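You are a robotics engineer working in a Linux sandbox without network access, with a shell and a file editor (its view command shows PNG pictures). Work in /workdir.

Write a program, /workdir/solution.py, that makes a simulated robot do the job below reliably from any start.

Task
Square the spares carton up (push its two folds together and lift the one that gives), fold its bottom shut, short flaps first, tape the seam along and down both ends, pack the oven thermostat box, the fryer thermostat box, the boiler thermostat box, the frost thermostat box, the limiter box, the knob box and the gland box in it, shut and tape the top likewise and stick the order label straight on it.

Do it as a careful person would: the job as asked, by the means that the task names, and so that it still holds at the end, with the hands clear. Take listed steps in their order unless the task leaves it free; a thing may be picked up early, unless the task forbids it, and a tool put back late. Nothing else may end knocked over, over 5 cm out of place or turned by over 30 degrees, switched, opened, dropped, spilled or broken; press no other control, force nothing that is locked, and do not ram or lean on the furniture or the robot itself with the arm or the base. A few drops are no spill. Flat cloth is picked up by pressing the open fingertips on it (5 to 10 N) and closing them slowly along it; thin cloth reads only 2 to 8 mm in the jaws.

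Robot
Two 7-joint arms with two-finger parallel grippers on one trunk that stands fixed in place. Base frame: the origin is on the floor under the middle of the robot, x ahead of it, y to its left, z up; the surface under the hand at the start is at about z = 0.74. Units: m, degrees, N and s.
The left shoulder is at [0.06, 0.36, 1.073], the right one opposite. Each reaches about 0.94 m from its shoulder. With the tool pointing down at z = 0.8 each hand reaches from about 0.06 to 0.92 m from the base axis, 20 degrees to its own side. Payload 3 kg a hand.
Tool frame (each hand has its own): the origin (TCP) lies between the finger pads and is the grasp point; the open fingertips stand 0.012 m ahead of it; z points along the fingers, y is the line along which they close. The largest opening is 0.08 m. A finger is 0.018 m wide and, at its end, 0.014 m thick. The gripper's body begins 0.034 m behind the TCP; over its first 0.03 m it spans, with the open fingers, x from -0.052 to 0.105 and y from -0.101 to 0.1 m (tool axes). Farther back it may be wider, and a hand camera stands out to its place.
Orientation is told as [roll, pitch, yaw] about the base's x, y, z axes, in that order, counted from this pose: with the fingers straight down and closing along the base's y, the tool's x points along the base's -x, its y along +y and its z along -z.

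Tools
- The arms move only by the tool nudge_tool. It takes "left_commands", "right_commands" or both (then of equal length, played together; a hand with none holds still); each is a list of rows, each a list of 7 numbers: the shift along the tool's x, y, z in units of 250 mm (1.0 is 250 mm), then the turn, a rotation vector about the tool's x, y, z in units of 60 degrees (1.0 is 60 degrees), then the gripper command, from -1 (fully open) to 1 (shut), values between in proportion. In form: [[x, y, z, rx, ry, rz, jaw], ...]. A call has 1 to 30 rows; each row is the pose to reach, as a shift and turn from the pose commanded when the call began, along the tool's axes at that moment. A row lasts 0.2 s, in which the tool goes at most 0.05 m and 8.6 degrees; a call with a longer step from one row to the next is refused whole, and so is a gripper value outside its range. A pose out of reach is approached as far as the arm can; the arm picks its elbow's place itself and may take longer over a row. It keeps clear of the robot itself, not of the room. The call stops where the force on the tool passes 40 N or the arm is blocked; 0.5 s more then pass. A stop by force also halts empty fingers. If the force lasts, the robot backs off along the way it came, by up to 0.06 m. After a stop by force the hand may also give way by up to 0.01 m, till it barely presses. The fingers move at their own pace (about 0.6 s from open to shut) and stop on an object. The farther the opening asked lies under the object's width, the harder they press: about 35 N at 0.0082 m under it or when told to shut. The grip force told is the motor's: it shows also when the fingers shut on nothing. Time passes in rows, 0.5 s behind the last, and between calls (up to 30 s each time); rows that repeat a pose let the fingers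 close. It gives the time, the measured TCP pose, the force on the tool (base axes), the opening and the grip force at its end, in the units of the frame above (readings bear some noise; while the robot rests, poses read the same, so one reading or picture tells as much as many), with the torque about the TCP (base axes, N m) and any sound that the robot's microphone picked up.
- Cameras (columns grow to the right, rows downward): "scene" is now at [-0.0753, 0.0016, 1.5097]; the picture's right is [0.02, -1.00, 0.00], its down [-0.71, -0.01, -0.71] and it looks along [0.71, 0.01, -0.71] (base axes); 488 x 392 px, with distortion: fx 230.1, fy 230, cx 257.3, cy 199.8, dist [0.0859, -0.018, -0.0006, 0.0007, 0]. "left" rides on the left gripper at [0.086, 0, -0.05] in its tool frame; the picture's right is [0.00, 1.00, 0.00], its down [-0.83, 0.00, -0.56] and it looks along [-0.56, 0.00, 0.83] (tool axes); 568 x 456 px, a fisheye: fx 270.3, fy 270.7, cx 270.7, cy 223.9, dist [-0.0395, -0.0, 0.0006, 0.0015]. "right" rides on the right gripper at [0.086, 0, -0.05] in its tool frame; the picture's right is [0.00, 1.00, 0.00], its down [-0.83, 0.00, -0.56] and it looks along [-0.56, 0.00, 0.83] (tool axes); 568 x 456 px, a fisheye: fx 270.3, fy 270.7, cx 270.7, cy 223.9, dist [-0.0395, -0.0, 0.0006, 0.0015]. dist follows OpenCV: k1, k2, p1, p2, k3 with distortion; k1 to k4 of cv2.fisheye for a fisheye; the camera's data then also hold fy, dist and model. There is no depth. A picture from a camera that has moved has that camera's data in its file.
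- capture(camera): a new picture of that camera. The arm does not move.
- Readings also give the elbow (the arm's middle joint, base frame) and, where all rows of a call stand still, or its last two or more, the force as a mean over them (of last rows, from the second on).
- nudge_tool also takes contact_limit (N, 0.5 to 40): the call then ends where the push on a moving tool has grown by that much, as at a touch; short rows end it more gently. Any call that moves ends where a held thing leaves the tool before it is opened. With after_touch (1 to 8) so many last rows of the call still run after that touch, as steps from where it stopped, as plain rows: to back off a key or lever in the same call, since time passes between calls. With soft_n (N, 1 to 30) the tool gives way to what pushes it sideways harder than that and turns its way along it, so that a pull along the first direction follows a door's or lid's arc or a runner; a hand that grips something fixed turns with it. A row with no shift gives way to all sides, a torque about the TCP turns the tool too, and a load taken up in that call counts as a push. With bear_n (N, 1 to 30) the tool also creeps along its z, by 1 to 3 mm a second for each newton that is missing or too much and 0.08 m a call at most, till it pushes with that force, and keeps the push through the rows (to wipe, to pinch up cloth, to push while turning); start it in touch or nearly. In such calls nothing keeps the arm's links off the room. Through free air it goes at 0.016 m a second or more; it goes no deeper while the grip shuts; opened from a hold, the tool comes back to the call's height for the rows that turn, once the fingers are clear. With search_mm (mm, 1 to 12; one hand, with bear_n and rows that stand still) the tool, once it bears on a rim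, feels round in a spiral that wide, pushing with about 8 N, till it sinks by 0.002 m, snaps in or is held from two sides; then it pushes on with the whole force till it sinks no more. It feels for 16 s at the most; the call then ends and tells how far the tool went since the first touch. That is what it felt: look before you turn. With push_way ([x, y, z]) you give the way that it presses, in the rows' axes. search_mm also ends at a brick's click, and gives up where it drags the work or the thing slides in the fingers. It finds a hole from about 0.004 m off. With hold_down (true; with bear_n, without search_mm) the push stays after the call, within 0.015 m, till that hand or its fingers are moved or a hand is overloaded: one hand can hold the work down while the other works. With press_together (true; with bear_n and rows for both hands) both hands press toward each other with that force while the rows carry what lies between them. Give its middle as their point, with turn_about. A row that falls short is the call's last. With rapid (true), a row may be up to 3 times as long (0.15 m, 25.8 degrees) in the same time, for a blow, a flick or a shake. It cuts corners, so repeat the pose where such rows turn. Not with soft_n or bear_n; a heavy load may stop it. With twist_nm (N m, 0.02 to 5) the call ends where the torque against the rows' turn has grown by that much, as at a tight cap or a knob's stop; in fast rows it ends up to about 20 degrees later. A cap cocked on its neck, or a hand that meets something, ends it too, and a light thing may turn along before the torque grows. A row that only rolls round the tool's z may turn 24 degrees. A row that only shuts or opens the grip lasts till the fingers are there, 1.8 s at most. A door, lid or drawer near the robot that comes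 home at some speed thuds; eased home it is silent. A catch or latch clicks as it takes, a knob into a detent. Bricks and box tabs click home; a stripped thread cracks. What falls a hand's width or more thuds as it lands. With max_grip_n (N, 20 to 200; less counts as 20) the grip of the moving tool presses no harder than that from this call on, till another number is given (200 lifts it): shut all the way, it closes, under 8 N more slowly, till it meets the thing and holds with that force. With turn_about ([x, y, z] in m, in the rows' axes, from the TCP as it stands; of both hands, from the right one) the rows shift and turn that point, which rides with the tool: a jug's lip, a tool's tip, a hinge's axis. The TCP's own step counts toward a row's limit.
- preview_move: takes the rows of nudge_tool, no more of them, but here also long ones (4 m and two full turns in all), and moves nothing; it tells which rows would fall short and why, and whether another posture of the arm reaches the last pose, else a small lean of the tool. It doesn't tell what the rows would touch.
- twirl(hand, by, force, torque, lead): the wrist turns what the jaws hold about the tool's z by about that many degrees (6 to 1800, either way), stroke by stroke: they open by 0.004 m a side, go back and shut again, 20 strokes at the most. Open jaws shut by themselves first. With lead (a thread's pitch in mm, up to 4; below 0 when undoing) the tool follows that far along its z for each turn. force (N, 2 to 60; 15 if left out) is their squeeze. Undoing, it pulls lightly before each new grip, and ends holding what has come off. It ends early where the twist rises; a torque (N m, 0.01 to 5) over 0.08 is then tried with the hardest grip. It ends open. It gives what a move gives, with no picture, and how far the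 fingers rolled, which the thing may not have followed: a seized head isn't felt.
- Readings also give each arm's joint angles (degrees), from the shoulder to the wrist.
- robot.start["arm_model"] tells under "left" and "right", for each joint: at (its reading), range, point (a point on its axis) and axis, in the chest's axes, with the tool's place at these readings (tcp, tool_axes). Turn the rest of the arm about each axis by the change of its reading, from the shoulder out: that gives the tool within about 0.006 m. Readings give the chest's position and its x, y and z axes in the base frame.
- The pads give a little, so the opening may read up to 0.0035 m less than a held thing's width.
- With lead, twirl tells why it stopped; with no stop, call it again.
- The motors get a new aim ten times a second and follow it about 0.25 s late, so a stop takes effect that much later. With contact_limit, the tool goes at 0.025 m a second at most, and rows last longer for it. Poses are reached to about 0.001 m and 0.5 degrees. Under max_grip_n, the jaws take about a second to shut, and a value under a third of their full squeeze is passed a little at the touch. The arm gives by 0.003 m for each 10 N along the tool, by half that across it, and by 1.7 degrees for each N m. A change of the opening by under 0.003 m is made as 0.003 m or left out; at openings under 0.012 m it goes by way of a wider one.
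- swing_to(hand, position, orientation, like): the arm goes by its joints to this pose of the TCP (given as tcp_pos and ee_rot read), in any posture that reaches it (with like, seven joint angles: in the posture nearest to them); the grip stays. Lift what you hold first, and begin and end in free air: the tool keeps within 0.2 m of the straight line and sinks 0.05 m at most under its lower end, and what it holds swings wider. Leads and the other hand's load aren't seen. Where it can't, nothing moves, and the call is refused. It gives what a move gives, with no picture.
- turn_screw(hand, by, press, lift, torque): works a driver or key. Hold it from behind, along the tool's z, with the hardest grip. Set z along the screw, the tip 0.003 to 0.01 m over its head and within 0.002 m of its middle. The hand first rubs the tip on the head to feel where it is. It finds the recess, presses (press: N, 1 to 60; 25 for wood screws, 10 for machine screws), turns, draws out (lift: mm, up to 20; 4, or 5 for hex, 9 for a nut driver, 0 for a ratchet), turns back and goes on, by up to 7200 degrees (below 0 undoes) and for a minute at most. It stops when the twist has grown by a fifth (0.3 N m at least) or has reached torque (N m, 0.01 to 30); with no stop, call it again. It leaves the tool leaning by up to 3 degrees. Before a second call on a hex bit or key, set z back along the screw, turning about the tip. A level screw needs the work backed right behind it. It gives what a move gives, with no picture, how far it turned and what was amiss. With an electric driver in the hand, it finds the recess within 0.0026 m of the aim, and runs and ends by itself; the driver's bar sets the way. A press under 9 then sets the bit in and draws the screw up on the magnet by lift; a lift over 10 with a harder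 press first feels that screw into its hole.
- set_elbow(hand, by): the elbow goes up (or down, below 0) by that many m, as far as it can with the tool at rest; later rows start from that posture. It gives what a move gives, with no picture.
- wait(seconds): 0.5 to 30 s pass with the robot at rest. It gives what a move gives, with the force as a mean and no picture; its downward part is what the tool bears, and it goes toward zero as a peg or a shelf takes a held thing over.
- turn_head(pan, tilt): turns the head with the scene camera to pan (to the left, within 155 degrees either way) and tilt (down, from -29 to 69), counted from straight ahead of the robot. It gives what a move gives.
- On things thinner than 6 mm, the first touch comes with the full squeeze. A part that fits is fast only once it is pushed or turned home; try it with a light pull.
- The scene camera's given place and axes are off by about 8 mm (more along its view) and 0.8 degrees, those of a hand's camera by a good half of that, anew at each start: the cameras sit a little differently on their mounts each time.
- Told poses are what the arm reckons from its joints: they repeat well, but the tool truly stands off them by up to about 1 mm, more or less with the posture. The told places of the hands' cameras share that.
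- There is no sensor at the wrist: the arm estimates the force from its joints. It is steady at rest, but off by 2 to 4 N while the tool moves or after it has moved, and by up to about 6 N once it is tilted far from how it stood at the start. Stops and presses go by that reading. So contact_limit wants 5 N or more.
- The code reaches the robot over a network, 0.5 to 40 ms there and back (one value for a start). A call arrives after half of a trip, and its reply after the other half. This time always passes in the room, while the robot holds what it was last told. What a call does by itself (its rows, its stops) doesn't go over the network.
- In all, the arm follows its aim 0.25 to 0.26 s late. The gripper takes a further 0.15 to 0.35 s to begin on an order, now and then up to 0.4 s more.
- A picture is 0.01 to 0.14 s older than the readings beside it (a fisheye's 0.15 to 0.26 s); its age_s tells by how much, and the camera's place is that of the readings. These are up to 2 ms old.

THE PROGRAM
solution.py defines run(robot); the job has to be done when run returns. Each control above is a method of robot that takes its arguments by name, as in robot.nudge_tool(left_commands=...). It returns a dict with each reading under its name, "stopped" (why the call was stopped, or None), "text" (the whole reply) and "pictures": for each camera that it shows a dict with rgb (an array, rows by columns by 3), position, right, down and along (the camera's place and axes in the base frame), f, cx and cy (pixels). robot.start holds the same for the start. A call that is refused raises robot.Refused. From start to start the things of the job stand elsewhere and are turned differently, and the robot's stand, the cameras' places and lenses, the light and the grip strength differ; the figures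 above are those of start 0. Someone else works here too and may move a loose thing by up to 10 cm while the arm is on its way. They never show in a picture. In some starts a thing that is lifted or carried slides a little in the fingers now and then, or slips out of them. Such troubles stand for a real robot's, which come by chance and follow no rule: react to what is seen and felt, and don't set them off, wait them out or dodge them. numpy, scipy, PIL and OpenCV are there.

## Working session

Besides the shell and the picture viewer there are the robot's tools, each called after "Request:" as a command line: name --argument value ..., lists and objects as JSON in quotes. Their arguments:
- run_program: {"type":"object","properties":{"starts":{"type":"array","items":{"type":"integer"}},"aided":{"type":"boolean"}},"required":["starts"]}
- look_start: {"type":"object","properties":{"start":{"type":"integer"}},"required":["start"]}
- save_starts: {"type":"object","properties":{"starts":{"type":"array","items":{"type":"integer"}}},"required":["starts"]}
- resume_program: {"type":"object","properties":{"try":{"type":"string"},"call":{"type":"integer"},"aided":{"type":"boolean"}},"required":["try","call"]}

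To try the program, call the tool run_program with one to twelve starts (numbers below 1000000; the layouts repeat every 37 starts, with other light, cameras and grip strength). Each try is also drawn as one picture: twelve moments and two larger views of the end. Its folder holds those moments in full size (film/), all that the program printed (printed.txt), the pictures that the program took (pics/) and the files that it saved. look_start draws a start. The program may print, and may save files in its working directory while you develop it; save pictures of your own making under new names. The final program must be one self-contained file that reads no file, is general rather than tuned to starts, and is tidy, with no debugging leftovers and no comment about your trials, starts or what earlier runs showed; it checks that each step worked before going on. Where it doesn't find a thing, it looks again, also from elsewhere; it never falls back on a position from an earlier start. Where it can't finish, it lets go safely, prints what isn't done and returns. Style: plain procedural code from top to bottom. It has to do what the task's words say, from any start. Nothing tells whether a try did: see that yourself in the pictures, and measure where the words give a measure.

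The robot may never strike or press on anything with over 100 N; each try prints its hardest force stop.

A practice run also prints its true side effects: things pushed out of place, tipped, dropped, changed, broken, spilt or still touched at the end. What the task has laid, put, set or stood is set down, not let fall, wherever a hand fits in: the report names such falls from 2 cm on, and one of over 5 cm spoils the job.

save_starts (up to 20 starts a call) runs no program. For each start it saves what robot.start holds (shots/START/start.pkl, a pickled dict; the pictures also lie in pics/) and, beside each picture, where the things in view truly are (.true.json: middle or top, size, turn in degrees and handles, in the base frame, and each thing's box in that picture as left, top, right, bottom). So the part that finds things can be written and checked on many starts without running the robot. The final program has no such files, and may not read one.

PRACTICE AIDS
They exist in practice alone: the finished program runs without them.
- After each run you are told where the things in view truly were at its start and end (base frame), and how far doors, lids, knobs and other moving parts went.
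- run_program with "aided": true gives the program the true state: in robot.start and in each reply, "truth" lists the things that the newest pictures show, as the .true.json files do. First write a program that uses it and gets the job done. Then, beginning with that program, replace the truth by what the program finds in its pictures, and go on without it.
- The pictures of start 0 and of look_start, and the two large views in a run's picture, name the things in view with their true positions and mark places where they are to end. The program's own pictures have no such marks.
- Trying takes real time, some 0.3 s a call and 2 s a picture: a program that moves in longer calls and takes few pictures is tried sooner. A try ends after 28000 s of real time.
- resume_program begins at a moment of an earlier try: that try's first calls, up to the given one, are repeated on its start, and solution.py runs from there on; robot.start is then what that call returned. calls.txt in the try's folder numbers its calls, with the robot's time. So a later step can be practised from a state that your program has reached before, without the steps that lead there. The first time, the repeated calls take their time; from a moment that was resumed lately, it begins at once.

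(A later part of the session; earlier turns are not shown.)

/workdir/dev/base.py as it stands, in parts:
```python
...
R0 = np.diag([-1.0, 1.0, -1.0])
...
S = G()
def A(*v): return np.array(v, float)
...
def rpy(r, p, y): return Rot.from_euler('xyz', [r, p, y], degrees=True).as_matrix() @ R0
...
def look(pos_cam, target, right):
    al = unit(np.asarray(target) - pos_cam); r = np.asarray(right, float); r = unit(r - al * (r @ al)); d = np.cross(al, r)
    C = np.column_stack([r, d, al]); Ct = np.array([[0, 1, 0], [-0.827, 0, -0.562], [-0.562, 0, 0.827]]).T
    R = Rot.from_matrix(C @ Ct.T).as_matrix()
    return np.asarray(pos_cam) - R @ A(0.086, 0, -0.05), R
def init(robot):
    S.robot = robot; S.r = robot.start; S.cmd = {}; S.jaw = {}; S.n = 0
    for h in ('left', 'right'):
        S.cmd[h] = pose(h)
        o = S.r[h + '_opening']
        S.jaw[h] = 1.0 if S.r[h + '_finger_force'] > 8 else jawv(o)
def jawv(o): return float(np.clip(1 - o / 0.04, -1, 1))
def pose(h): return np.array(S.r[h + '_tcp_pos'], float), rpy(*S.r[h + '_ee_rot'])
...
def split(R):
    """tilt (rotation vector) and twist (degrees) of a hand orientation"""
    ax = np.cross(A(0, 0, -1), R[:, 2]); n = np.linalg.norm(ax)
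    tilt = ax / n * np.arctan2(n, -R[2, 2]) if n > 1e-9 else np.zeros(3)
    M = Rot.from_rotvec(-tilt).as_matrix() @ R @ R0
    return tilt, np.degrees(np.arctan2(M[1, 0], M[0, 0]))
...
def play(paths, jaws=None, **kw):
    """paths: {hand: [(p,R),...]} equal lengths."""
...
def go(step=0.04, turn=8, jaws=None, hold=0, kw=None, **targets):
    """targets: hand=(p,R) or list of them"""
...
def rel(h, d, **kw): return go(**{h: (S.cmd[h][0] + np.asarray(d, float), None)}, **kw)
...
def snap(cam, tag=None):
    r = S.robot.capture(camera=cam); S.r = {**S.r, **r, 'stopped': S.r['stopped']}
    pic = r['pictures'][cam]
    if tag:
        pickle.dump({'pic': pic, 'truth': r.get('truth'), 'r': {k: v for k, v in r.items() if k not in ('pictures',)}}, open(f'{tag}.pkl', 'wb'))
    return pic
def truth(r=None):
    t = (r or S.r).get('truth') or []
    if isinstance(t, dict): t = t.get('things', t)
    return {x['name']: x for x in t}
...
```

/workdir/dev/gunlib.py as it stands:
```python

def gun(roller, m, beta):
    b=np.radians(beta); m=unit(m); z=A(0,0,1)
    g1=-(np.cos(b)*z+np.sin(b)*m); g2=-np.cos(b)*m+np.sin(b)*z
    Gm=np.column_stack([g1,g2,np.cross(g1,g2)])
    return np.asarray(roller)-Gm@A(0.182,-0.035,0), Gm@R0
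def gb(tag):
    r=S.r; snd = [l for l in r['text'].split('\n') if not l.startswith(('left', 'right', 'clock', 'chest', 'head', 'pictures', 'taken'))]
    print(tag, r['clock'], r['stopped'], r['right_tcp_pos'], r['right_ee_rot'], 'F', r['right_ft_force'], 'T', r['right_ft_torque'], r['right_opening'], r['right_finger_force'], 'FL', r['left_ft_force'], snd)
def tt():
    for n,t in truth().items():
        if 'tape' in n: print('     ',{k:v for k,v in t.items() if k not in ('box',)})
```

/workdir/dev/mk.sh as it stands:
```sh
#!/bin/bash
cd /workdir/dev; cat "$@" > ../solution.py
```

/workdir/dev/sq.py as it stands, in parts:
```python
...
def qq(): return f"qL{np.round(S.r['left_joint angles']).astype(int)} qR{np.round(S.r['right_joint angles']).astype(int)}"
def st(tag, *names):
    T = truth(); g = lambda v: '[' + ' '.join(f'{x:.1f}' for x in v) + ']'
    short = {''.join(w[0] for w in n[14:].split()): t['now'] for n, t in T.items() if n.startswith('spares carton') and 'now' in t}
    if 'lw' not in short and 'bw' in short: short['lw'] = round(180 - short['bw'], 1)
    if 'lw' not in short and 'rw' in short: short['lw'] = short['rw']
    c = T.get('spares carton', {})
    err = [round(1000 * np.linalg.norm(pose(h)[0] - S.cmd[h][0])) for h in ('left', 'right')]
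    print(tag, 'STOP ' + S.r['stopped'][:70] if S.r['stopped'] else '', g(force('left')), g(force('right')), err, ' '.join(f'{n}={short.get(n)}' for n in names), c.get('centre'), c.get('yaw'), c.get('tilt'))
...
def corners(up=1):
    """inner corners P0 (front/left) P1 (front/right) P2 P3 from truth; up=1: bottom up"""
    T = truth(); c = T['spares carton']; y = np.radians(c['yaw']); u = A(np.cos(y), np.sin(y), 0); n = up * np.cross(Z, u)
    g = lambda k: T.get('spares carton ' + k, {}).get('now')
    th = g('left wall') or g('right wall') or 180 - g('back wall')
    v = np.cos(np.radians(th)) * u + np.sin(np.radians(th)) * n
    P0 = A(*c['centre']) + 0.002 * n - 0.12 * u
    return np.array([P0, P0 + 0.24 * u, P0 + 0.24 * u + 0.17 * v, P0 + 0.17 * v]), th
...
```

Request:
resume_program --try "032_start5" --call 66 --aided true

```text
start 5: the program ran to its end; ended at 181 s after 38 calls; force stops 0; side effects: sp carton back bottom is still touched; sp carton front bottom is still touched; sp gun is still touched; picture: runs/034_start5/film.png
truly, at the start (base frame, m): spares carton middle [0.635, 0.07, 0.742], turned -90.0 degrees; oven thermostat box middle [0.53, 0.245, 0.76], turned -113.0 degrees; spares carton inside top [0.59, 0.07, 0.828], turned -90.0 degrees; fryer thermostat box middle [0.645, 0.265, 0.76], turned -93.0 degrees; boiler thermostat box middle [0.841, 0.105, 0.76], turned 126.0 degrees; frost thermostat box middle [0.593, 0.42, 0.76], turned 90.0 degrees; limiter box middle [0.909, 0.337, 0.758], turned 97.0 degrees; knob box middle [0.897, 0.27, 0.761], turned -177.0 degrees; gland box middle [0.822, 0.192, 0.755], turned 82.0 degrees; order label middle [0.675, -0.485, 0.815], turned -90.0 degrees; spares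 carton back bottom flap middle [0.541, -0.1, 0.752], turned to 0.0 degrees (shut 90.0, open 0.0); spares carton back wall middle [0.635, -0.1, 0.752], turned to 178.0 degrees (shut 90.0, open 0.0); spares carton front bottom flap middle [0.541, 0.07, 0.742], turned to 0.0 degrees (shut 90.0, open 0.0); spares carton back top flap middle [0.729, -0.1, 0.752], turned to 0.0 degrees (shut 90.0, open 0.0); red tape gun middle [0.654, -0.325, 0.769], turned 0.0 degrees; spares carton left bottom flap middle [0.545, 0.105, 0.749], turned to 0.0 degrees (shut 90.0, open 0.0)
truly, at the end (base frame, m): spares carton middle [0.596, -0.064, 0.876], turned -1.0 degrees; oven thermostat box middle [0.53, 0.245, 0.76], turned -113.0 degrees; spares carton inside top [0.597, 0.023, 0.921], turned -1.0 degrees; fryer thermostat box middle [0.645, 0.265, 0.76], turned -93.0 degrees; boiler thermostat box middle [0.841, 0.105, 0.76], turned 126.0 degrees; frost thermostat box middle [0.593, 0.42, 0.76], turned 90.0 degrees; limiter box middle [0.909, 0.337, 0.758], turned 97.0 degrees; knob box middle [0.897, 0.27, 0.761], turned -177.0 degrees; gland box middle [0.822, 0.192, 0.755], turned 82.0 degrees; order label middle [0.675, -0.485, 0.815], turned -90.0 degrees; spares carton left bottom flap middle [0.519, 0.023, 0.924], turned to 89.4 degrees (shut 90.0, open 0.0); red tape gun middle [0.654, -0.324, 0.999], turned 0.0 degrees; spares carton left wall middle [0.476, 0.024, 0.876], turned to 89.5 degrees (shut 90.0, open 0.0); spares carton front bottom flap middle [0.596, -0.022, 0.939], turned to 74.0 degrees (shut 90.0, open 0.0); spares carton back bottom flap middle [0.599, 0.067, 0.931], turned to 85.2 degrees (shut 90.0, open 0.0); spares carton back wall middle [0.599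, 0.11, 0.876], turned to 90.5 degrees (shut 90.0, open 0.0)
truly, parts that move: spares carton back bottom flap turns from 90 (shut) to 0 (open) degrees: 0 at the start, -1 to 85.2 on the way, 85.2 at the end; spares carton back wall turns from 90 (shut) to 0 (open) degrees: 178 at the start, 90 to 178 on the way, 90.5 at the end; spares carton front bottom flap turns from 90 (shut) to 0 (open) degrees: 0 at the start, 0 to 86.9 on the way, 74 at the end; spares carton back top flap turns from 90 (shut) to 0 (open) degrees: 0 at the start, -8 to 5.3 on the way, 1.3 at the end; spares carton left bottom flap turns from 90 (shut) to 0 (open) degrees: 0 at the start, 0 to 89.6 on the way, 89.4 at the end; spares carton right bottom flap turns from 90 (shut) to 0 (open) degrees: 83.2 at the start, 83.2 to 89.5 on the way, 89.2 at the end; spares carton left wall turns from 90 (shut) to 0 (open) degrees: 89.8 at the start, 89.5 to 90 on the way, 89.5 at the end; spares carton right wall turns from 90 (shut) to 0 (open) degrees: 89.8 at the start, 89.8 to 90 on the way, 90 at the end
qL[ -1   1  -5 126  72  84  98] qR[-13   3   9 127  73  81  96] (array([-1.25832784,  0.00315178,  0.        ]), np.float64(134.7342063336821)) (array([ 1.25483288e+00, -9.46526603e-04,  0.00000000e+00]), np.float64(-135.07583195603198))
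[  0.   0. -89.]
qL[ 20  41  11  59  -7  80 -59] qR[-13   3   9 127  73  81  96]
free  [-3.3 0.0 -0.4] [-3.7 -0.8 -2.5] [0, 1] lw=89.8 lbf=83.7 rbf=83.2 fbf=22.3 bbf=0.1 [0.599, -0.067, 0.876] 0.0 90
qL[ 25   9   0 108   0  63  25] qR[-13   3   9 127  73  81  96]
[0.59929671 0.01999948 0.9265    ]
qL[ 10   8  -8 123  78  78  51] qR[ -6   9  16 121  80  70  54]
touch  [-1.9 -0.6 -1.1] [-4.8 -1.0 -1.8] [1, 1] lw=89.8 lbf=83.7 rbf=83.2 fbf=22.3 bbf=0.1 [0.599, -0.067, 0.876] 0.0 90
fold  [-2.6 11.0 1.8] [-7.2 -12.1 11.8] [7, 8] lw=89.8 lbf=84.3 rbf=83.8 fbf=26.0 bbf=18.2 [0.599, -0.058, 0.876] 0.0 90
fold  [-3.2 2.3 9.9] [-4.5 -2.0 4.9] [5, 3] lw=89.9 lbf=88.7 rbf=88.7 fbf=71.3 bbf=38.3 [0.599, -0.071, 0.876] 0.0 90
fold  [-1.9 5.8 15.7] [-5.6 -5.4 5.0] [8, 4] lw=89.9 lbf=89.6 rbf=89.5 fbf=86.9 bbf=64.5 [0.599, -0.09, 0.873] 0.0 89
back  [-3.4 -1.5 -1.0] [-4.5 0.4 -1.7] [1, 0] lw=90.0 lbf=86.3 rbf=86.6 fbf=40.5 bbf=31.9 [0.598, -0.089, 0.876] 0.0 90
[ 0.598  -0.002   0.9305]
qL[ 32   6   8 114  -1  60  40] qR[ -5  10   7 125  -2  45   3]
z0.055  [-2.1 -2.1 4.9] [0.5 -0.2 -0.2] [3, 1] lw=89.6 lbf=87.7 rbf=88.1 fbf=40.5 bbf=59.2 [0.597, -0.068, 0.889] 0.0 95
z0.035  [-3.0 -4.9 7.8] [0.6 -0.1 0.0] [4, 1] lw=89.6 lbf=88.5 rbf=88.7 fbf=45.1 bbf=70.0 [0.597, -0.064, 0.88] 0.0 92
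z0.02  [-2.2 -3.0 10.1] [0.6 -0.3 -0.3] [5, 1] lw=89.5 lbf=89.1 rbf=89.2 fbf=66.7 bbf=80.1 [0.596, -0.062, 0.876] -1.0 90
z0.006  [-7.2 -1.4 23.7] [0.7 -0.3 0.1] [13, 1] lw=89.5 lbf=89.4 rbf=None fbf=73.8 bbf=85.0 [0.596, -0.064, 0.876] -1.0 90
gun  [-6.7 -1.6 23.4] [1.7 0.0 -4.9] [13, 0] lw=89.5 lbf=89.4 rbf=None fbf=74.0 bbf=85.2 [0.596, -0.064, 0.876] -1.0 90
```

```bash
cd /workdir/dev
cat > t1.py <<'E'
ALL = ('lw', 'lbf', 'rbf', 'fbf', 'bbf')
def run(robot):
    init(robot); D = rpy(0, 0, 0); S.cmd['left'] = (A(0.508, -0.002, 0.9365), D); S.jaw['left'] = jawv(0.04)
    go(left=(A(0.508, 0.0, 1.03), D), step=0.015, jaws={'left': -1}); snap('scene'); st('up', *ALL)
    P, th = corners(); c = P.mean(0); c[2] = 0.9265; print(c)
    def tent(a): return (c + A(-0.095, 0, 0.072 * np.cos(np.radians(a)) + 0.004 * np.sin(np.radians(a)) + 0.012), D), min(0.08, 2 * (0.085 - 0.072 * np.sin(np.radians(a)) + 0.004 * np.cos(np.radians(a))))
    go(left=(c + A(-0.095, 0, 0.1), D)); go(left=tent(42)[0], step=0.01, hold=1)
    for L in (range(45, 62, 3), range(63, 97, 3)):
        play({'left': [tent(a)[0] for a in L]}, {'left': [jawv(tent(min(a + 3, 90))[1]) for a in L]}); snap('scene'); st('tent', *ALL)
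    P, th = corners(); c = P.mean(0); print(c); m = A(-1, 0, 0)
    p, R = gun(c * A(1, 1, 0) + A(0.15, 0, 1.0), m, -10)
    go(right=[(A(0.68, -0.3, 1.15), D), (p + A(0, -0.1, 0), R), (p, R)]); snap('scene'); snap('right'); snap('left'); gb('over'); print(qq()); tt()
E
./mk.sh base.py sq.py gunlib.py t1.py; tail -1 ../runs/034_start5/calls.txt
```

```text
104 181.3 s capture
```

Request:
resume_program --try "034_start5" --call 104 --aided true

```text
start 5: the program ran to its end; ended at 199 s after 13 calls; force stops 0; side effects: sp carton back bottom is still touched; sp carton front bottom is still touched; sp gun is still touched; picture: runs/035_start5/film.png
truly, at the start (base frame, m): spares carton middle [0.635, 0.07, 0.742], turned -90.0 degrees; oven thermostat box middle [0.53, 0.245, 0.76], turned -113.0 degrees; spares carton inside top [0.59, 0.07, 0.828], turned -90.0 degrees; fryer thermostat box middle [0.645, 0.265, 0.76], turned -93.0 degrees; boiler thermostat box middle [0.841, 0.105, 0.76], turned 126.0 degrees; frost thermostat box middle [0.593, 0.42, 0.76], turned 90.0 degrees; limiter box middle [0.909, 0.337, 0.758], turned 97.0 degrees; knob box middle [0.897, 0.27, 0.761], turned -177.0 degrees; gland box middle [0.822, 0.192, 0.755], turned 82.0 degrees; order label middle [0.675, -0.485, 0.815], turned -90.0 degrees; spares carton back bottom flap middle [0.541, -0.1, 0.752], turned to 0.0 degrees (shut 90.0, open 0.0); spares carton back wall middle [0.635, -0.1, 0.752], turned to 178.0 degrees (shut 90.0, open 0.0); spares carton front bottom flap middle [0.541, 0.07, 0.742], turned to 0.0 degrees (shut 90.0, open 0.0); spares carton back top flap middle [0.729, -0.1, 0.752], turned to 0.0 degrees (shut 90.0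, open 0.0); red tape gun middle [0.654, -0.325, 0.769], turned 0.0 degrees; spares carton left bottom flap middle [0.545, 0.105, 0.749], turned to 0.0 degrees (shut 90.0, open 0.0)
truly, at the end (base frame, m): spares carton middle [0.593, -0.059, 0.876], turned -1.0 degrees; oven thermostat box middle [0.53, 0.245, 0.76], turned -113.0 degrees; spares carton inside top [0.595, 0.028, 0.921], turned -1.0 degrees; fryer thermostat box middle [0.645, 0.265, 0.76], turned -93.0 degrees; frost thermostat box middle [0.593, 0.42, 0.76], turned 90.0 degrees; limiter box middle [0.909, 0.337, 0.758], turned 97.0 degrees; knob box middle [0.897, 0.27, 0.761], turned -177.0 degrees; gland box middle [0.822, 0.192, 0.755], turned 82.0 degrees; order label middle [0.675, -0.485, 0.815], turned -90.0 degrees; spares carton left bottom flap middle [0.517, 0.03, 0.923], turned to 90.0 degrees (shut 90.0, open 0.0); red tape gun middle [0.823, 0.025, 1.131], turned 176.0 degrees; spares carton left wall middle [0.474, 0.031, 0.876], turned to 89.7 degrees (shut 90.0, open 0.0); spares carton front bottom flap middle [0.594, -0.016, 0.927], turned to 90.3 degrees (shut 90.0, open 0.0); spares carton back bottom flap middle [0.597, 0.072, 0.927], turned to 90.3 degrees (shut 90.0, open 0.0); spares carton back wall middle [0.598, 0.115, 0.876], turned to 90.3 degrees (shut 90.0, open 0.0); spares carton left top flap middle [0.474, 0.031, 0.786], turned to 0.0 degrees (shut 90.0, open 0.0)
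truly, parts that move: spares carton back bottom flap turns from 90 (shut) to 0 (open) degrees: 0 at the start, -1 to 90.3 on the way, 90.3 at the end; spares carton back wall turns from 90 (shut) to 0 (open) degrees: 178 at the start, 90 to 178 on the way, 90.3 at the end; spares carton front bottom flap turns from 90 (shut) to 0 (open) degrees: 0 at the start, 0 to 90.3 on the way, 90.3 at the end; spares carton back top flap turns from 90 (shut) to 0 (open) degrees: 0 at the start, 0 to 1.4 on the way, 1.4 at the end; spares carton left bottom flap turns from 90 (shut) to 0 (open) degrees: 0 at the start, 0 to 90 on the way, 90 at the end; spares carton right bottom flap turns from 90 (shut) to 0 (open) degrees: 83.2 at the start, 83.2 to 89.5 on the way, 87.6 at the end; spares carton left wall turns from 90 (shut) to 0 (open) degrees: 89.8 at the start, 89.4 to 90 on the way, 89.7 at the end; spares carton right wall turns from 90 (shut) to 0 (open) degrees: 89.8 at the start, 89.8 to 90 on the way, 90 at the end
up  [-4.3 -1.2 0.6] [1.3 -0.8 -5.5] [1, 0] lw=89.4 lbf=87.2 rbf=87.6 fbf=42.6 bbf=48.5 [0.594, -0.06, 0.876] -1.0 90
[0.59640824 0.02696656 0.9265    ]
tent  [-3.6 -1.7 4.4] [0.7 -0.2 -5.4] [1, 0] lw=89.7 lbf=88.0 rbf=None fbf=57.8 bbf=61.1 [0.593, -0.058, 0.876] -1.0 90
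tent  [-2.5 -0.8 12.3] [1.1 -0.6 -5.6] [6, 0] lw=89.7 lbf=90.0 rbf=None fbf=90.3 bbf=90.3 [0.593, -0.059, 0.876] -1.0 90
[0.59496333 0.02797782 0.876     ]
over 198.7 None [0.8114, 0.0263, 1.1758] [-91.1, 80.6, 178.8] F [-4.6, -0.2, -6.0] T [0.12, 0.2, -0.89] 0.0218 29.2 FL [-3.0, -1.7, 14.0] []
qL[ 30  11   7 125  -2  44  39] qR[ 4 53 24 53 76 68 86]
      {'name': 'red tape gun', 'centre': [0.823, 0.025, 1.131], 'size': [0.307, 0.125, 0.058], 'yaw': 176.0, 'tilt': 91, 'foot_top_z': [0.969, 1.293], 'handles': [[0.821, 0.024, 1.226]]}
```

```bash
cd /workdir; python3 dev/lp.py 1.1 3 -3:
```

```text
/workdir/runs/035_start5/ 3 (431, 1611, 3)
```

View /workdir/view/a.png

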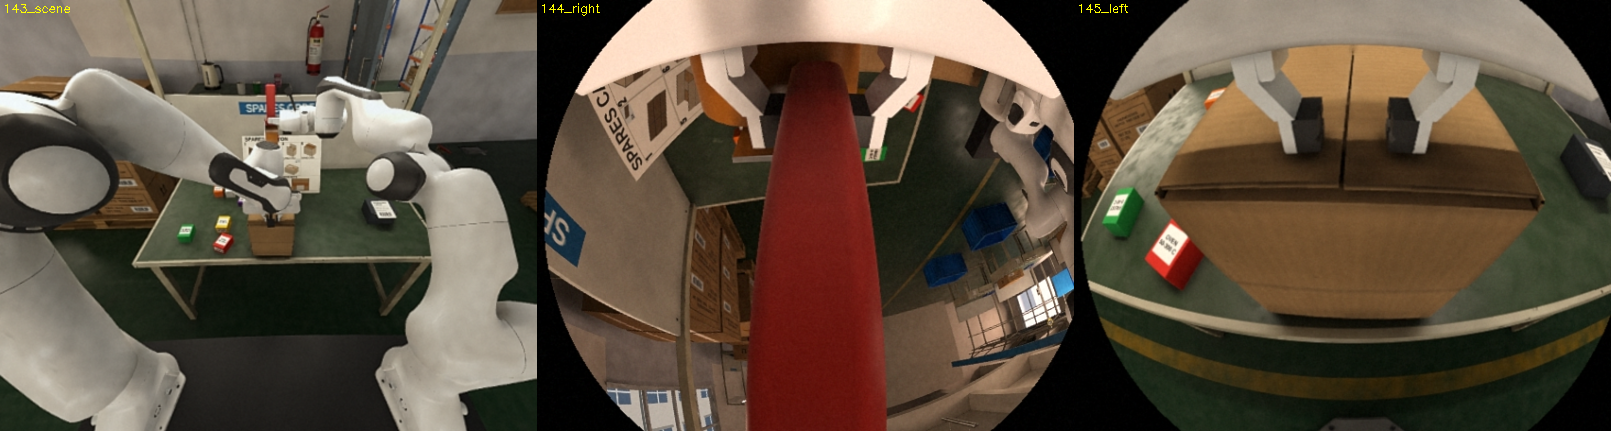

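```bash
cd /workdir/dev; cat > t2.py <<'E'
def run(robot):
    init(robot); D = rpy(0, 0, 0); S.jaw['right'] = 1; m = A(-1, 0, 0)
    X, Y, T = 0.719, 0.0258, 0.9305; r = 0.012
    def G(x, z, b): return gun(A(x, Y, z), m, b)
    go(right=[G(X + 0.03, 1.0, -10), G(X + 0.03, T - 0.05, -10)], step=0.02, hold=1); gb('down')
    for d in (0.004, -0.002, -0.007, -0.012):
        go(right=G(X + r + d, T - 0.05, -10), step=0.004, hold=2); gb(f'in{d}')
    for z in (0.035, 0.02, 0.0):
        go(right=G(X + r - 0.012, T - z, -10), step=0.005, hold=2); gb(f'up{z}')
    go(right=[G(X - 0.005, T + 0.005, -8), G(X - 0.012, T + r - 0.004, -5)], step=0.004, hold=2); gb('corner')
    for x in (0.03, 0.05, 0.075):
        go(right=G(X - x, T + r - 0.004, 0), step=0.006, hold=2); gb(f'top{x}')
    snap('scene'); tt()
E
./mk.sh base.py sq.py gunlib.py t2.py; tail -1 ../runs/035_start5/calls.txt
```

```text
117 198.7 s capture
```

Request:
resume_program --try "035_start5" --call 117 --aided true

```text
start 5: the program ran to its end; ended at 221 s after 13 calls; force stops 0; side effects: sp carton back bottom is still touched; sp carton front bottom is still touched; sp gun is still touched; picture: runs/036_start5/film.png
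truly, at the start (base frame, m): spares carton middle [0.635, 0.07, 0.742], turned -90.0 degrees; oven thermostat box middle [0.53, 0.245, 0.76], turned -113.0 degrees; spares carton inside top [0.59, 0.07, 0.828], turned -90.0 degrees; fryer thermostat box middle [0.645, 0.265, 0.76], turned -93.0 degrees; boiler thermostat box middle [0.841, 0.105, 0.76], turned 126.0 degrees; frost thermostat box middle [0.593, 0.42, 0.76], turned 90.0 degrees; limiter box middle [0.909, 0.337, 0.758], turned 97.0 degrees; knob box middle [0.897, 0.27, 0.761], turned -177.0 degrees; gland box middle [0.822, 0.192, 0.755], turned 82.0 degrees; order label middle [0.675, -0.485, 0.815], turned -90.0 degrees; spares carton back bottom flap middle [0.541, -0.1, 0.752], turned to 0.0 degrees (shut 90.0, open 0.0); spares carton back wall middle [0.635, -0.1, 0.752], turned to 178.0 degrees (shut 90.0, open 0.0); spares carton front bottom flap middle [0.541, 0.07, 0.742], turned to 0.0 degrees (shut 90.0, open 0.0); spares carton back top flap middle [0.729, -0.1, 0.752], turned to 0.0 degrees (shut 90.0, open 0.0); red tape gun middle [0.654, -0.325, 0.769], turned 0.0 degrees; spares carton left bottom flap middle [0.545, 0.105, 0.749], turned to 0.0 degrees (shut 90.0, open 0.0)
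truly, at the end (base frame, m): spares carton middle [0.593, -0.059, 0.876], turned -1.0 degrees; oven thermostat box middle [0.53, 0.245, 0.76], turned -113.0 degrees; spares carton inside top [0.595, 0.028, 0.921], turned -1.0 degrees; fryer thermostat box middle [0.645, 0.265, 0.76], turned -93.0 degrees; frost thermostat box middle [0.593, 0.42, 0.76], turned 90.0 degrees; limiter box middle [0.909, 0.337, 0.758], turned 97.0 degrees; knob box middle [0.897, 0.27, 0.761], turned -177.0 degrees; gland box middle [0.822, 0.192, 0.755], turned 82.0 degrees; order label middle [0.675, -0.485, 0.815], turned -90.0 degrees; spares carton left bottom flap middle [0.517, 0.03, 0.923], turned to 90.0 degrees (shut 90.0, open 0.0); spares carton left wall middle [0.474, 0.031, 0.876], turned to 89.7 degrees (shut 90.0, open 0.0); red tape gun middle [0.714, 0.025, 1.087], turned 1.0 degrees; spares carton front bottom flap middle [0.594, -0.016, 0.927], turned to 90.3 degrees (shut 90.0, open 0.0); spares carton back bottom flap middle [0.597, 0.071, 0.927], turned to 90.3 degrees (shut 90.0, open 0.0); spares carton back wall middle [0.598, 0.115, 0.876], turned to 90.3 degrees (shut 90.0, open 0.0); spares carton left top flap middle [0.474, 0.031, 0.786], turned to 0.0 degrees (shut 90.0, open 0.0)
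truly, parts that move: spares carton back bottom flap turns from 90 (shut) to 0 (open) degrees: 0 at the start, 0 to 90.3 on the way, 90.3 at the end; spares carton back wall turns from 90 (shut) to 0 (open) degrees: 178 at the start, 90.3 to 178 on the way, 90.3 at the end; spares carton front bottom flap turns from 90 (shut) to 0 (open) degrees: 0 at the start, 0 to 90.3 on the way, 90.3 at the end; spares carton back top flap turns from 90 (shut) to 0 (open) degrees: 0 at the start, 0 to 0 on the way, 0 at the end; spares carton left bottom flap turns from 90 (shut) to 0 (open) degrees: 0 at the start, 0 to 90 on the way, 90 at the end; spares carton left wall turns from 90 (shut) to 0 (open) degrees: 89.5 at the start, 89.4 to 89.7 on the way, 89.7 at the end; spares carton left top flap turns from 90 (shut) to 0 (open) degrees: 0 at the start, 0 to 0 on the way, 0 at the end
down 201.6 None [0.8139, 0.0268, 1.0526] [-90.4, 79.6, 179.7] F [-5.3, -0.6, -5.3] T [0.2, 0.21, -0.85] 0.0218 29.2 FL [-3.2, -1.5, 14.1] []
in0.004 203.4 None [0.8, 0.0266, 1.0527] [-90.3, 79.6, 179.7] F [-4.9, 0.0, -7.6] T [0.29, 0.02, -0.68] 0.0218 28.9 FL [-3.1, -1.5, 14.3] []
in-0.002 204.7 None [0.7942, 0.0262, 1.0527] [-90.2, 80.4, 179.7] F [-2.3, -0.1, -7.2] T [0.13, -0.26, -0.78] 0.0218 28.9 FL [-3.6, -1.4, 14.6] []
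in-0.007 206.0 None [0.7903, 0.0265, 1.054] [-89.8, 81.0, -179.9] F [-0.4, 1.1, -6.3] T [0.19, -0.5, -0.76] 0.0222 28.8 FL [-3.5, -1.4, 14.5] ['heard: rip']
in-0.012 207.3 None [0.7849, 0.0259, 1.0542] [-91.0, 81.1, 178.8] F [-0.9, 0.6, -7.0] T [0.14, -0.53, -0.83] 0.0226 29.1 FL [-3.9, -1.4, 14.4] []
up0.035 208.9 None [0.7853, 0.0263, 1.0682] [-89.8, 80.9, -179.9] F [-0.2, 1.2, -7.7] T [0.18, -0.52, -0.87] 0.0226 29.5 FL [-4.0, -1.4, 14.6] []
up0.02 210.4 None [0.7852, 0.0261, 1.0842] [-90.2, 80.9, 179.7] F [-0.7, -0.3, -6.3] T [0.02, -0.57, -1.04] 0.0226 29.4 FL [-4.1, -1.5, 14.6] ['heard: rip']
up0.0 212.1 None [0.7849, 0.0266, 1.1038] [-89.9, 80.9, -180.0] F [-1.2, -0.6, -7.4] T [0.12, -0.67, -0.97] 0.0226 28.7 FL [-4.5, -1.3, 14.7] ['heard: rip']
corner 214.8 None [0.7585, 0.0262, 1.1192] [-91.3, 86.0, 178.6] F [0.7, -0.3, -3.5] T [0.48, -0.64, -0.96] 0.0229 29.0 FL [-3.4, -1.7, 14.3] ['heard: rip']
top0.03 217.0 None [0.7251, 0.0268, 1.1234] [84.9, 88.4, -5.2] F [1.0, 0.6, -3.1] T [0.26, -0.7, -0.71] 0.0244 29.2 FL [-3.3, -2.1, 14.2] []
top0.05 218.7 None [0.7057, 0.0259, 1.1238] [85.7, 88.1, -4.4] F [2.1, 0.1, -0.9] T [0.06, -0.89, -0.59] 0.0266 29.0 FL [-3.4, -1.9, 14.2] []
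top0.075 220.6 None [0.68, 0.0258, 1.124] [86.1, 87.6, -4.1] F [1.9, -1.0, -1.9] T [0.45, -1.15, -0.77] 0.0296 29.0 FL [-3.3, -2.2, 14.3] []
      {'name': 'red tape gun', 'centre': [0.714, 0.025, 1.087], 'size': [0.307, 0.125, 0.058], 'yaw': 1.0, 'tilt': 91, 'foot_top_z': [0.921, 1.253], 'handles': [[0.663, 0.024, 1.167]]}
```

View /workdir/runs/036_start5/film.png

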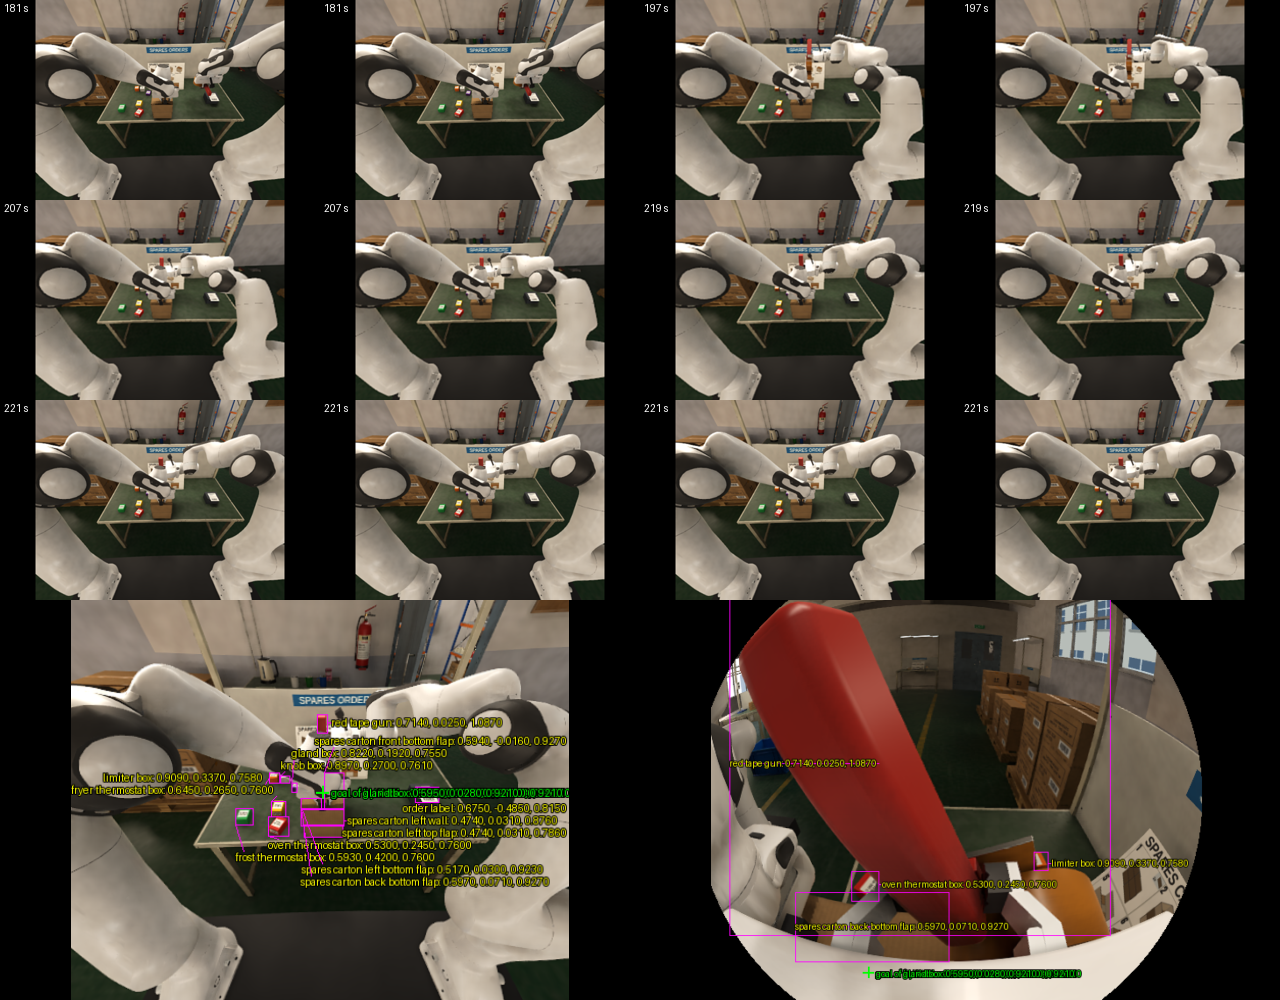

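```bash
cd /workdir/dev
cat > t3.py <<'E'
ALL = ('lw', 'lbf', 'rbf', 'fbf', 'bbf')
def run(robot):
    init(robot); D = rpy(0, 0, 0); S.jaw['right'] = 1
    for dz in (0.006, 0.02, 0.06):
        rel('left', (0, 0, dz), step=0.005, hold=2); snap('scene'); st('up', *ALL); gb('')
    go(left=(A(0.45, 0.25, 1.05), D))
    go(left=look(A(0.66, 0.2, 1.02), A(0.68, 0.028, 0.94), A(1, 0, 0))); snap('left'); snap('scene'); tt(); st('look', *ALL)
    go(left=look(A(0.8, 0.18, 0.95), A(0.72, 0.028, 0.92), A(1, -0.5, 0))); snap('left')
E
./mk.sh base.py sq.py gunlib.py t3.py; tail -1 ../runs/036_start5/calls.txt
```

```text
130 220.6 s capture
```

Request:
resume_program --try "036_start5" --call 130 --aided true

```text
start 5: the program ran to its end; ended at 235 s after 12 calls; force stops 0; side effects: sp gun is still touched; picture: runs/037_start5/film.png
truly, at the start (base frame, m): spares carton middle [0.635, 0.07, 0.742], turned -90.0 degrees; oven thermostat box middle [0.53, 0.245, 0.76], turned -113.0 degrees; spares carton inside top [0.59, 0.07, 0.828], turned -90.0 degrees; fryer thermostat box middle [0.645, 0.265, 0.76], turned -93.0 degrees; boiler thermostat box middle [0.841, 0.105, 0.76], turned 126.0 degrees; frost thermostat box middle [0.593, 0.42, 0.76], turned 90.0 degrees; limiter box middle [0.909, 0.337, 0.758], turned 97.0 degrees; knob box middle [0.897, 0.27, 0.761], turned -177.0 degrees; gland box middle [0.822, 0.192, 0.755], turned 82.0 degrees; order label middle [0.675, -0.485, 0.815], turned -90.0 degrees; spares carton back bottom flap middle [0.541, -0.1, 0.752], turned to 0.0 degrees (shut 90.0, open 0.0); spares carton back wall middle [0.635, -0.1, 0.752], turned to 178.0 degrees (shut 90.0, open 0.0); spares carton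 front bottom flap middle [0.541, 0.07, 0.742], turned to 0.0 degrees (shut 90.0, open 0.0); spares carton back top flap middle [0.729, -0.1, 0.752], turned to 0.0 degrees (shut 90.0, open 0.0); red tape gun middle [0.654, -0.325, 0.769], turned 0.0 degrees; spares carton left bottom flap middle [0.545, 0.105, 0.749], turned to 0.0 degrees (shut 90.0, open 0.0)
truly, at the end (base frame, m): spares carton middle [0.336, 0.222, 0.195], turned -125.0 degrees; oven thermostat box middle [0.53, 0.245, 0.76], turned -113.0 degrees; fryer thermostat box middle [0.645, 0.265, 0.76], turned -93.0 degrees; boiler thermostat box middle [0.841, 0.105, 0.76], turned 126.0 degrees; frost thermostat box middle [0.593, 0.42, 0.76], turned 90.0 degrees; limiter box middle [0.909, 0.337, 0.758], turned 97.0 degrees; knob box middle [0.897, 0.27, 0.761], turned -177.0 degrees; gland box middle [0.822, 0.192, 0.755], turned 82.0 degrees; order label middle [0.675, -0.485, 0.815], turned -90.0 degrees; red tape gun middle [0.696, 0.026, 1.07], turned 127.0 degrees; carton leaflet middle [0.999, -0.02, 0.873], turned -90.0 degrees
truly, parts that move: spares carton back bottom flap turns from 90 (shut) to 0 (open) degrees: 0 at the start, 0 to 90.3 on the way, 90 at the end; spares carton back wall turns from 90 (shut) to 0 (open) degrees: 178 at the start, 89.9 to 178 on the way, 89.9 at the end; spares carton front bottom flap turns from 90 (shut) to 0 (open) degrees: 0 at the start, 0 to 90.3 on the way, 90 at the end; spares carton back top flap turns from 90 (shut) to 0 (open) degrees: 0 at the start, 0 to 0 on the way, 0 at the end; spares carton left bottom flap turns from 90 (shut) to 0 (open) degrees: 0 at the start, 0 to 90 on the way, 89.8 at the end; spares carton left wall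 turns from 90 (shut) to 0 (open) degrees: 89.7 at the start, 89.7 to 90.1 on the way, 90.1 at the end; spares carton left top flap turns from 90 (shut) to 0 (open) degrees: 0 at the start, 0 to 0 on the way, 0 at the end
up  [-3.0 -2.2 2.0] [-0.9 0.8 -2.5] [6, 2] lw=90.1 lbf=89.8 rbf=None fbf=90.0 bbf=90.0 [0.587, -0.059, 0.876] -1.0 90
 222.0 None [0.6788, 0.0268, 1.1231] [83.5, 88.9, -6.4] F [-0.9, 0.8, -2.5] T [0.33, -0.57, -0.62] 0.0296 28.8 FL [-3.0, -2.2, 2.0] []
up  [-0.8 -1.2 -0.3] [-5.7 0.2 -7.2] [6, 4] lw=None lbf=None rbf=None fbf=None bbf=None [0.331, 0.207, 0.203] -130.0 172
 223.7 None [0.6784, 0.0266, 1.1202] [-46.9, 89.6, -136.8] F [-5.7, 0.2, -7.2] T [0.23, 0.19, -0.79] 0.0218 28.9 FL [-0.8, -1.2, -0.3] []
up  [-1.8 -0.6 -0.6] [-5.8 0.2 -7.3] [6, 4] lw=None lbf=None rbf=None fbf=None bbf=None [0.336, 0.222, 0.195] -125.0 169
 227.1 None [0.6784, 0.0266, 1.1203] [-46.5, 89.6, -136.4] F [-5.8, 0.2, -7.3] T [0.22, 0.2, -0.79] 0.0218 28.3 FL [-1.8, -0.6, -0.6] []
      {'name': 'red tape gun', 'centre': [0.696, 0.026, 1.07], 'size': [0.307, 0.125, 0.058], 'yaw': 127.0, 'tilt': 91, 'foot_top_z': [0.916, 1.224], 'handles': [[0.679, 0.025, 1.164]]}
look  [-1.3 -0.3 0.6] [-5.5 -0.1 -7.0] [6, 4] lw=None lbf=None rbf=None fbf=None bbf=None [0.336, 0.222, 0.195] -125.0 169
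```

```bash
cd /workdir; python3 dev/lp.py 1.5 2 l-2:
```

```text
/workdir/runs/037_start5/ 2 (684, 1704, 3)
```

View /workdir/view/a.png

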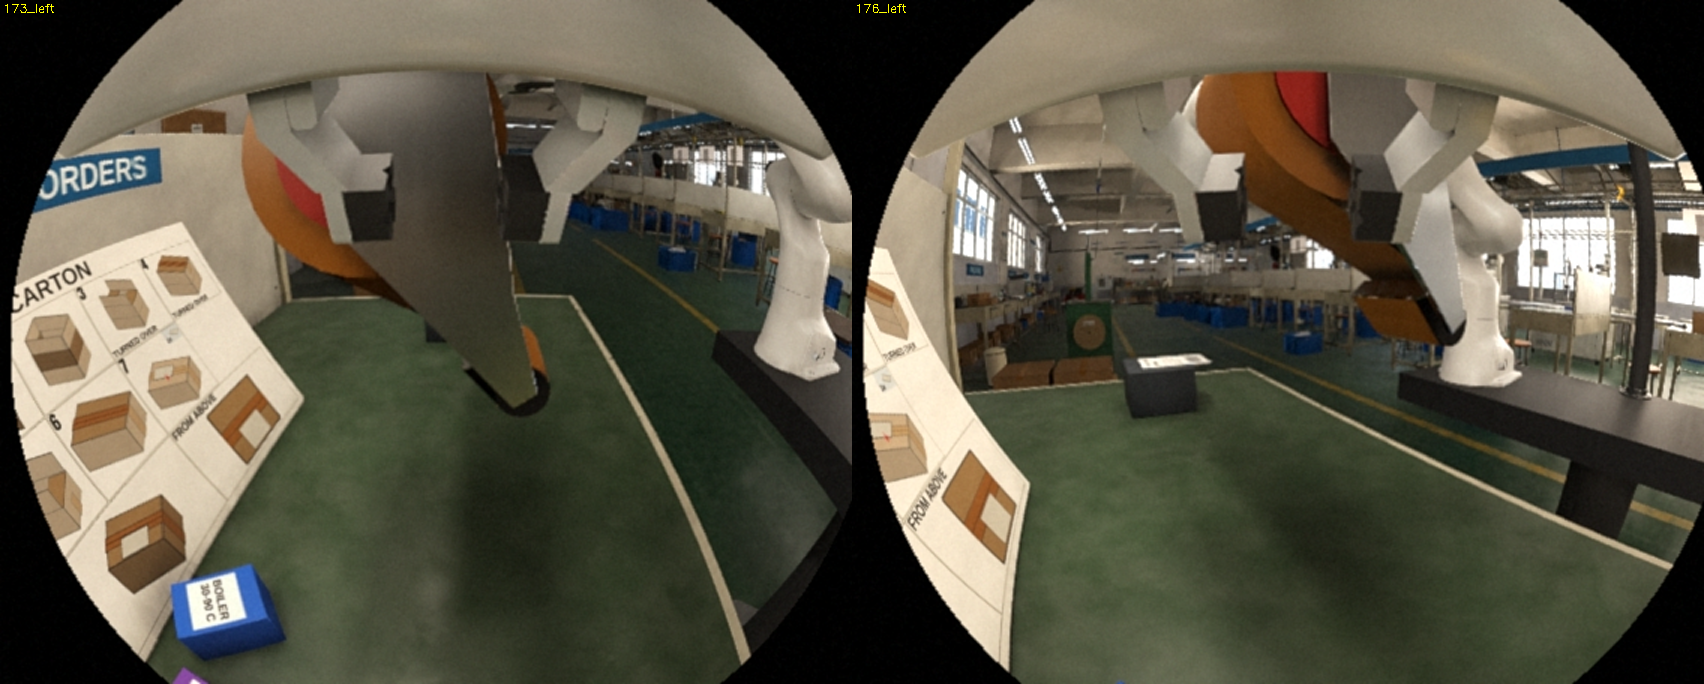

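```bash
cd /workdir/dev
python3 - <<'E'
s=open('gunlib.py').read()
a=s.index("def gb(tag):"); b=s.index("def tt():")
s=s[:a]+'''def gb(tag):
    r=S.r; snd = [l for l in r['text'].split('\\n') if not l.startswith(('left', 'right', 'clock', 'chest', 'head', 'pictures', 'taken'))]
    p,R=pose('right'); e=p+R@R0@A(0.182,-0.035,0)
    print(tag, np.round(e,4), 'F', r['right_ft_force'], 'Tz', round(float(A(*r['right_ft_torque'])@R[:,2]),2), r['right_opening'], 'FL', r['left_ft_force'], snd)
def gt(tag):
    snap('scene'); t=truth().get('red tape gun')
    if t:
        p,R=pose('right'); d=(R@R0).T@(A(*t['handles'][0])-p); print('     grip: slide', round(1000*(0.052-np.hypot(d[0],d[1])),1), 'twist', round(np.degrees(np.arctan2(d[1],-d[0])),1), 'z', round(1000*d[2],1))
'''+s[b:]
open('gunlib.py','w').write(s)
E
cat > t2.py <<'E'
ALL = ('lw', 'lbf', 'rbf', 'fbf', 'bbf')
def run(robot):
    init(robot); D = rpy(0, 0, 0); S.jaw['right'] = 1; m = A(-1, 0, 0); S.cmd['left'] = (S.cmd['left'][0] - 0.006 * Z, D); S.jaw['left'] = jawv(0.026)
    X, Y, T = 0.719, 0.0258, 0.9305; r = 0.012
    def G(x, z, b): return gun(A(x, Y, z), m, b)
    gt('')
    go(right=[G(X + 0.03, 1.0, 5), G(X + 0.03, T - 0.052, 5)], step=0.02, hold=1); gb('down')
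    for d in (0.003, -0.003):
        go(right=G(X + r + d, T - 0.052, 5), step=0.004, hold=2); gb(f'in{d}')
    for z in (0.035, 0.015, 0.0, -0.02, -0.035):
        go(right=G(X + r - 0.003, T - z, 5), step=0.005, hold=2); gb(f'up{z}')
    gt('')
    for x, z in ((-0.005, 0.034), (-0.02, 0.024), (-0.025, 0.014), (-0.025, 0.009)):
        go(right=G(X + x, T + z, 10), step=0.004, hold=2); gb(f'arc{x},{z}')
    for x in (0.003, 0.022):
        go(right=G(X - x, T + 0.009, 10), step=0.004, hold=2); gb(f'top{x}')
    gt('')
    for dz in (0.008, 0.02, 0.04):
        rel('left', (0, 0, dz), step=0.005, hold=2); snap('scene'); st('up', *ALL); gb('')
    go(left=(A(0.45, 0.25, 1.05), D))
    go(left=look(A(0.64, 0.17, 1.02), A(0.70, 0.028, 0.94), A(1, 0, 0))); snap('left')
    go(left=look(A(0.8, 0.17, 0.95), A(0.72, 0.028, 0.93), A(1, -0.5, 0))); snap('left')
E
./mk.sh base.py sq.py gunlib.py t2.py
```

```text
(no output)
```

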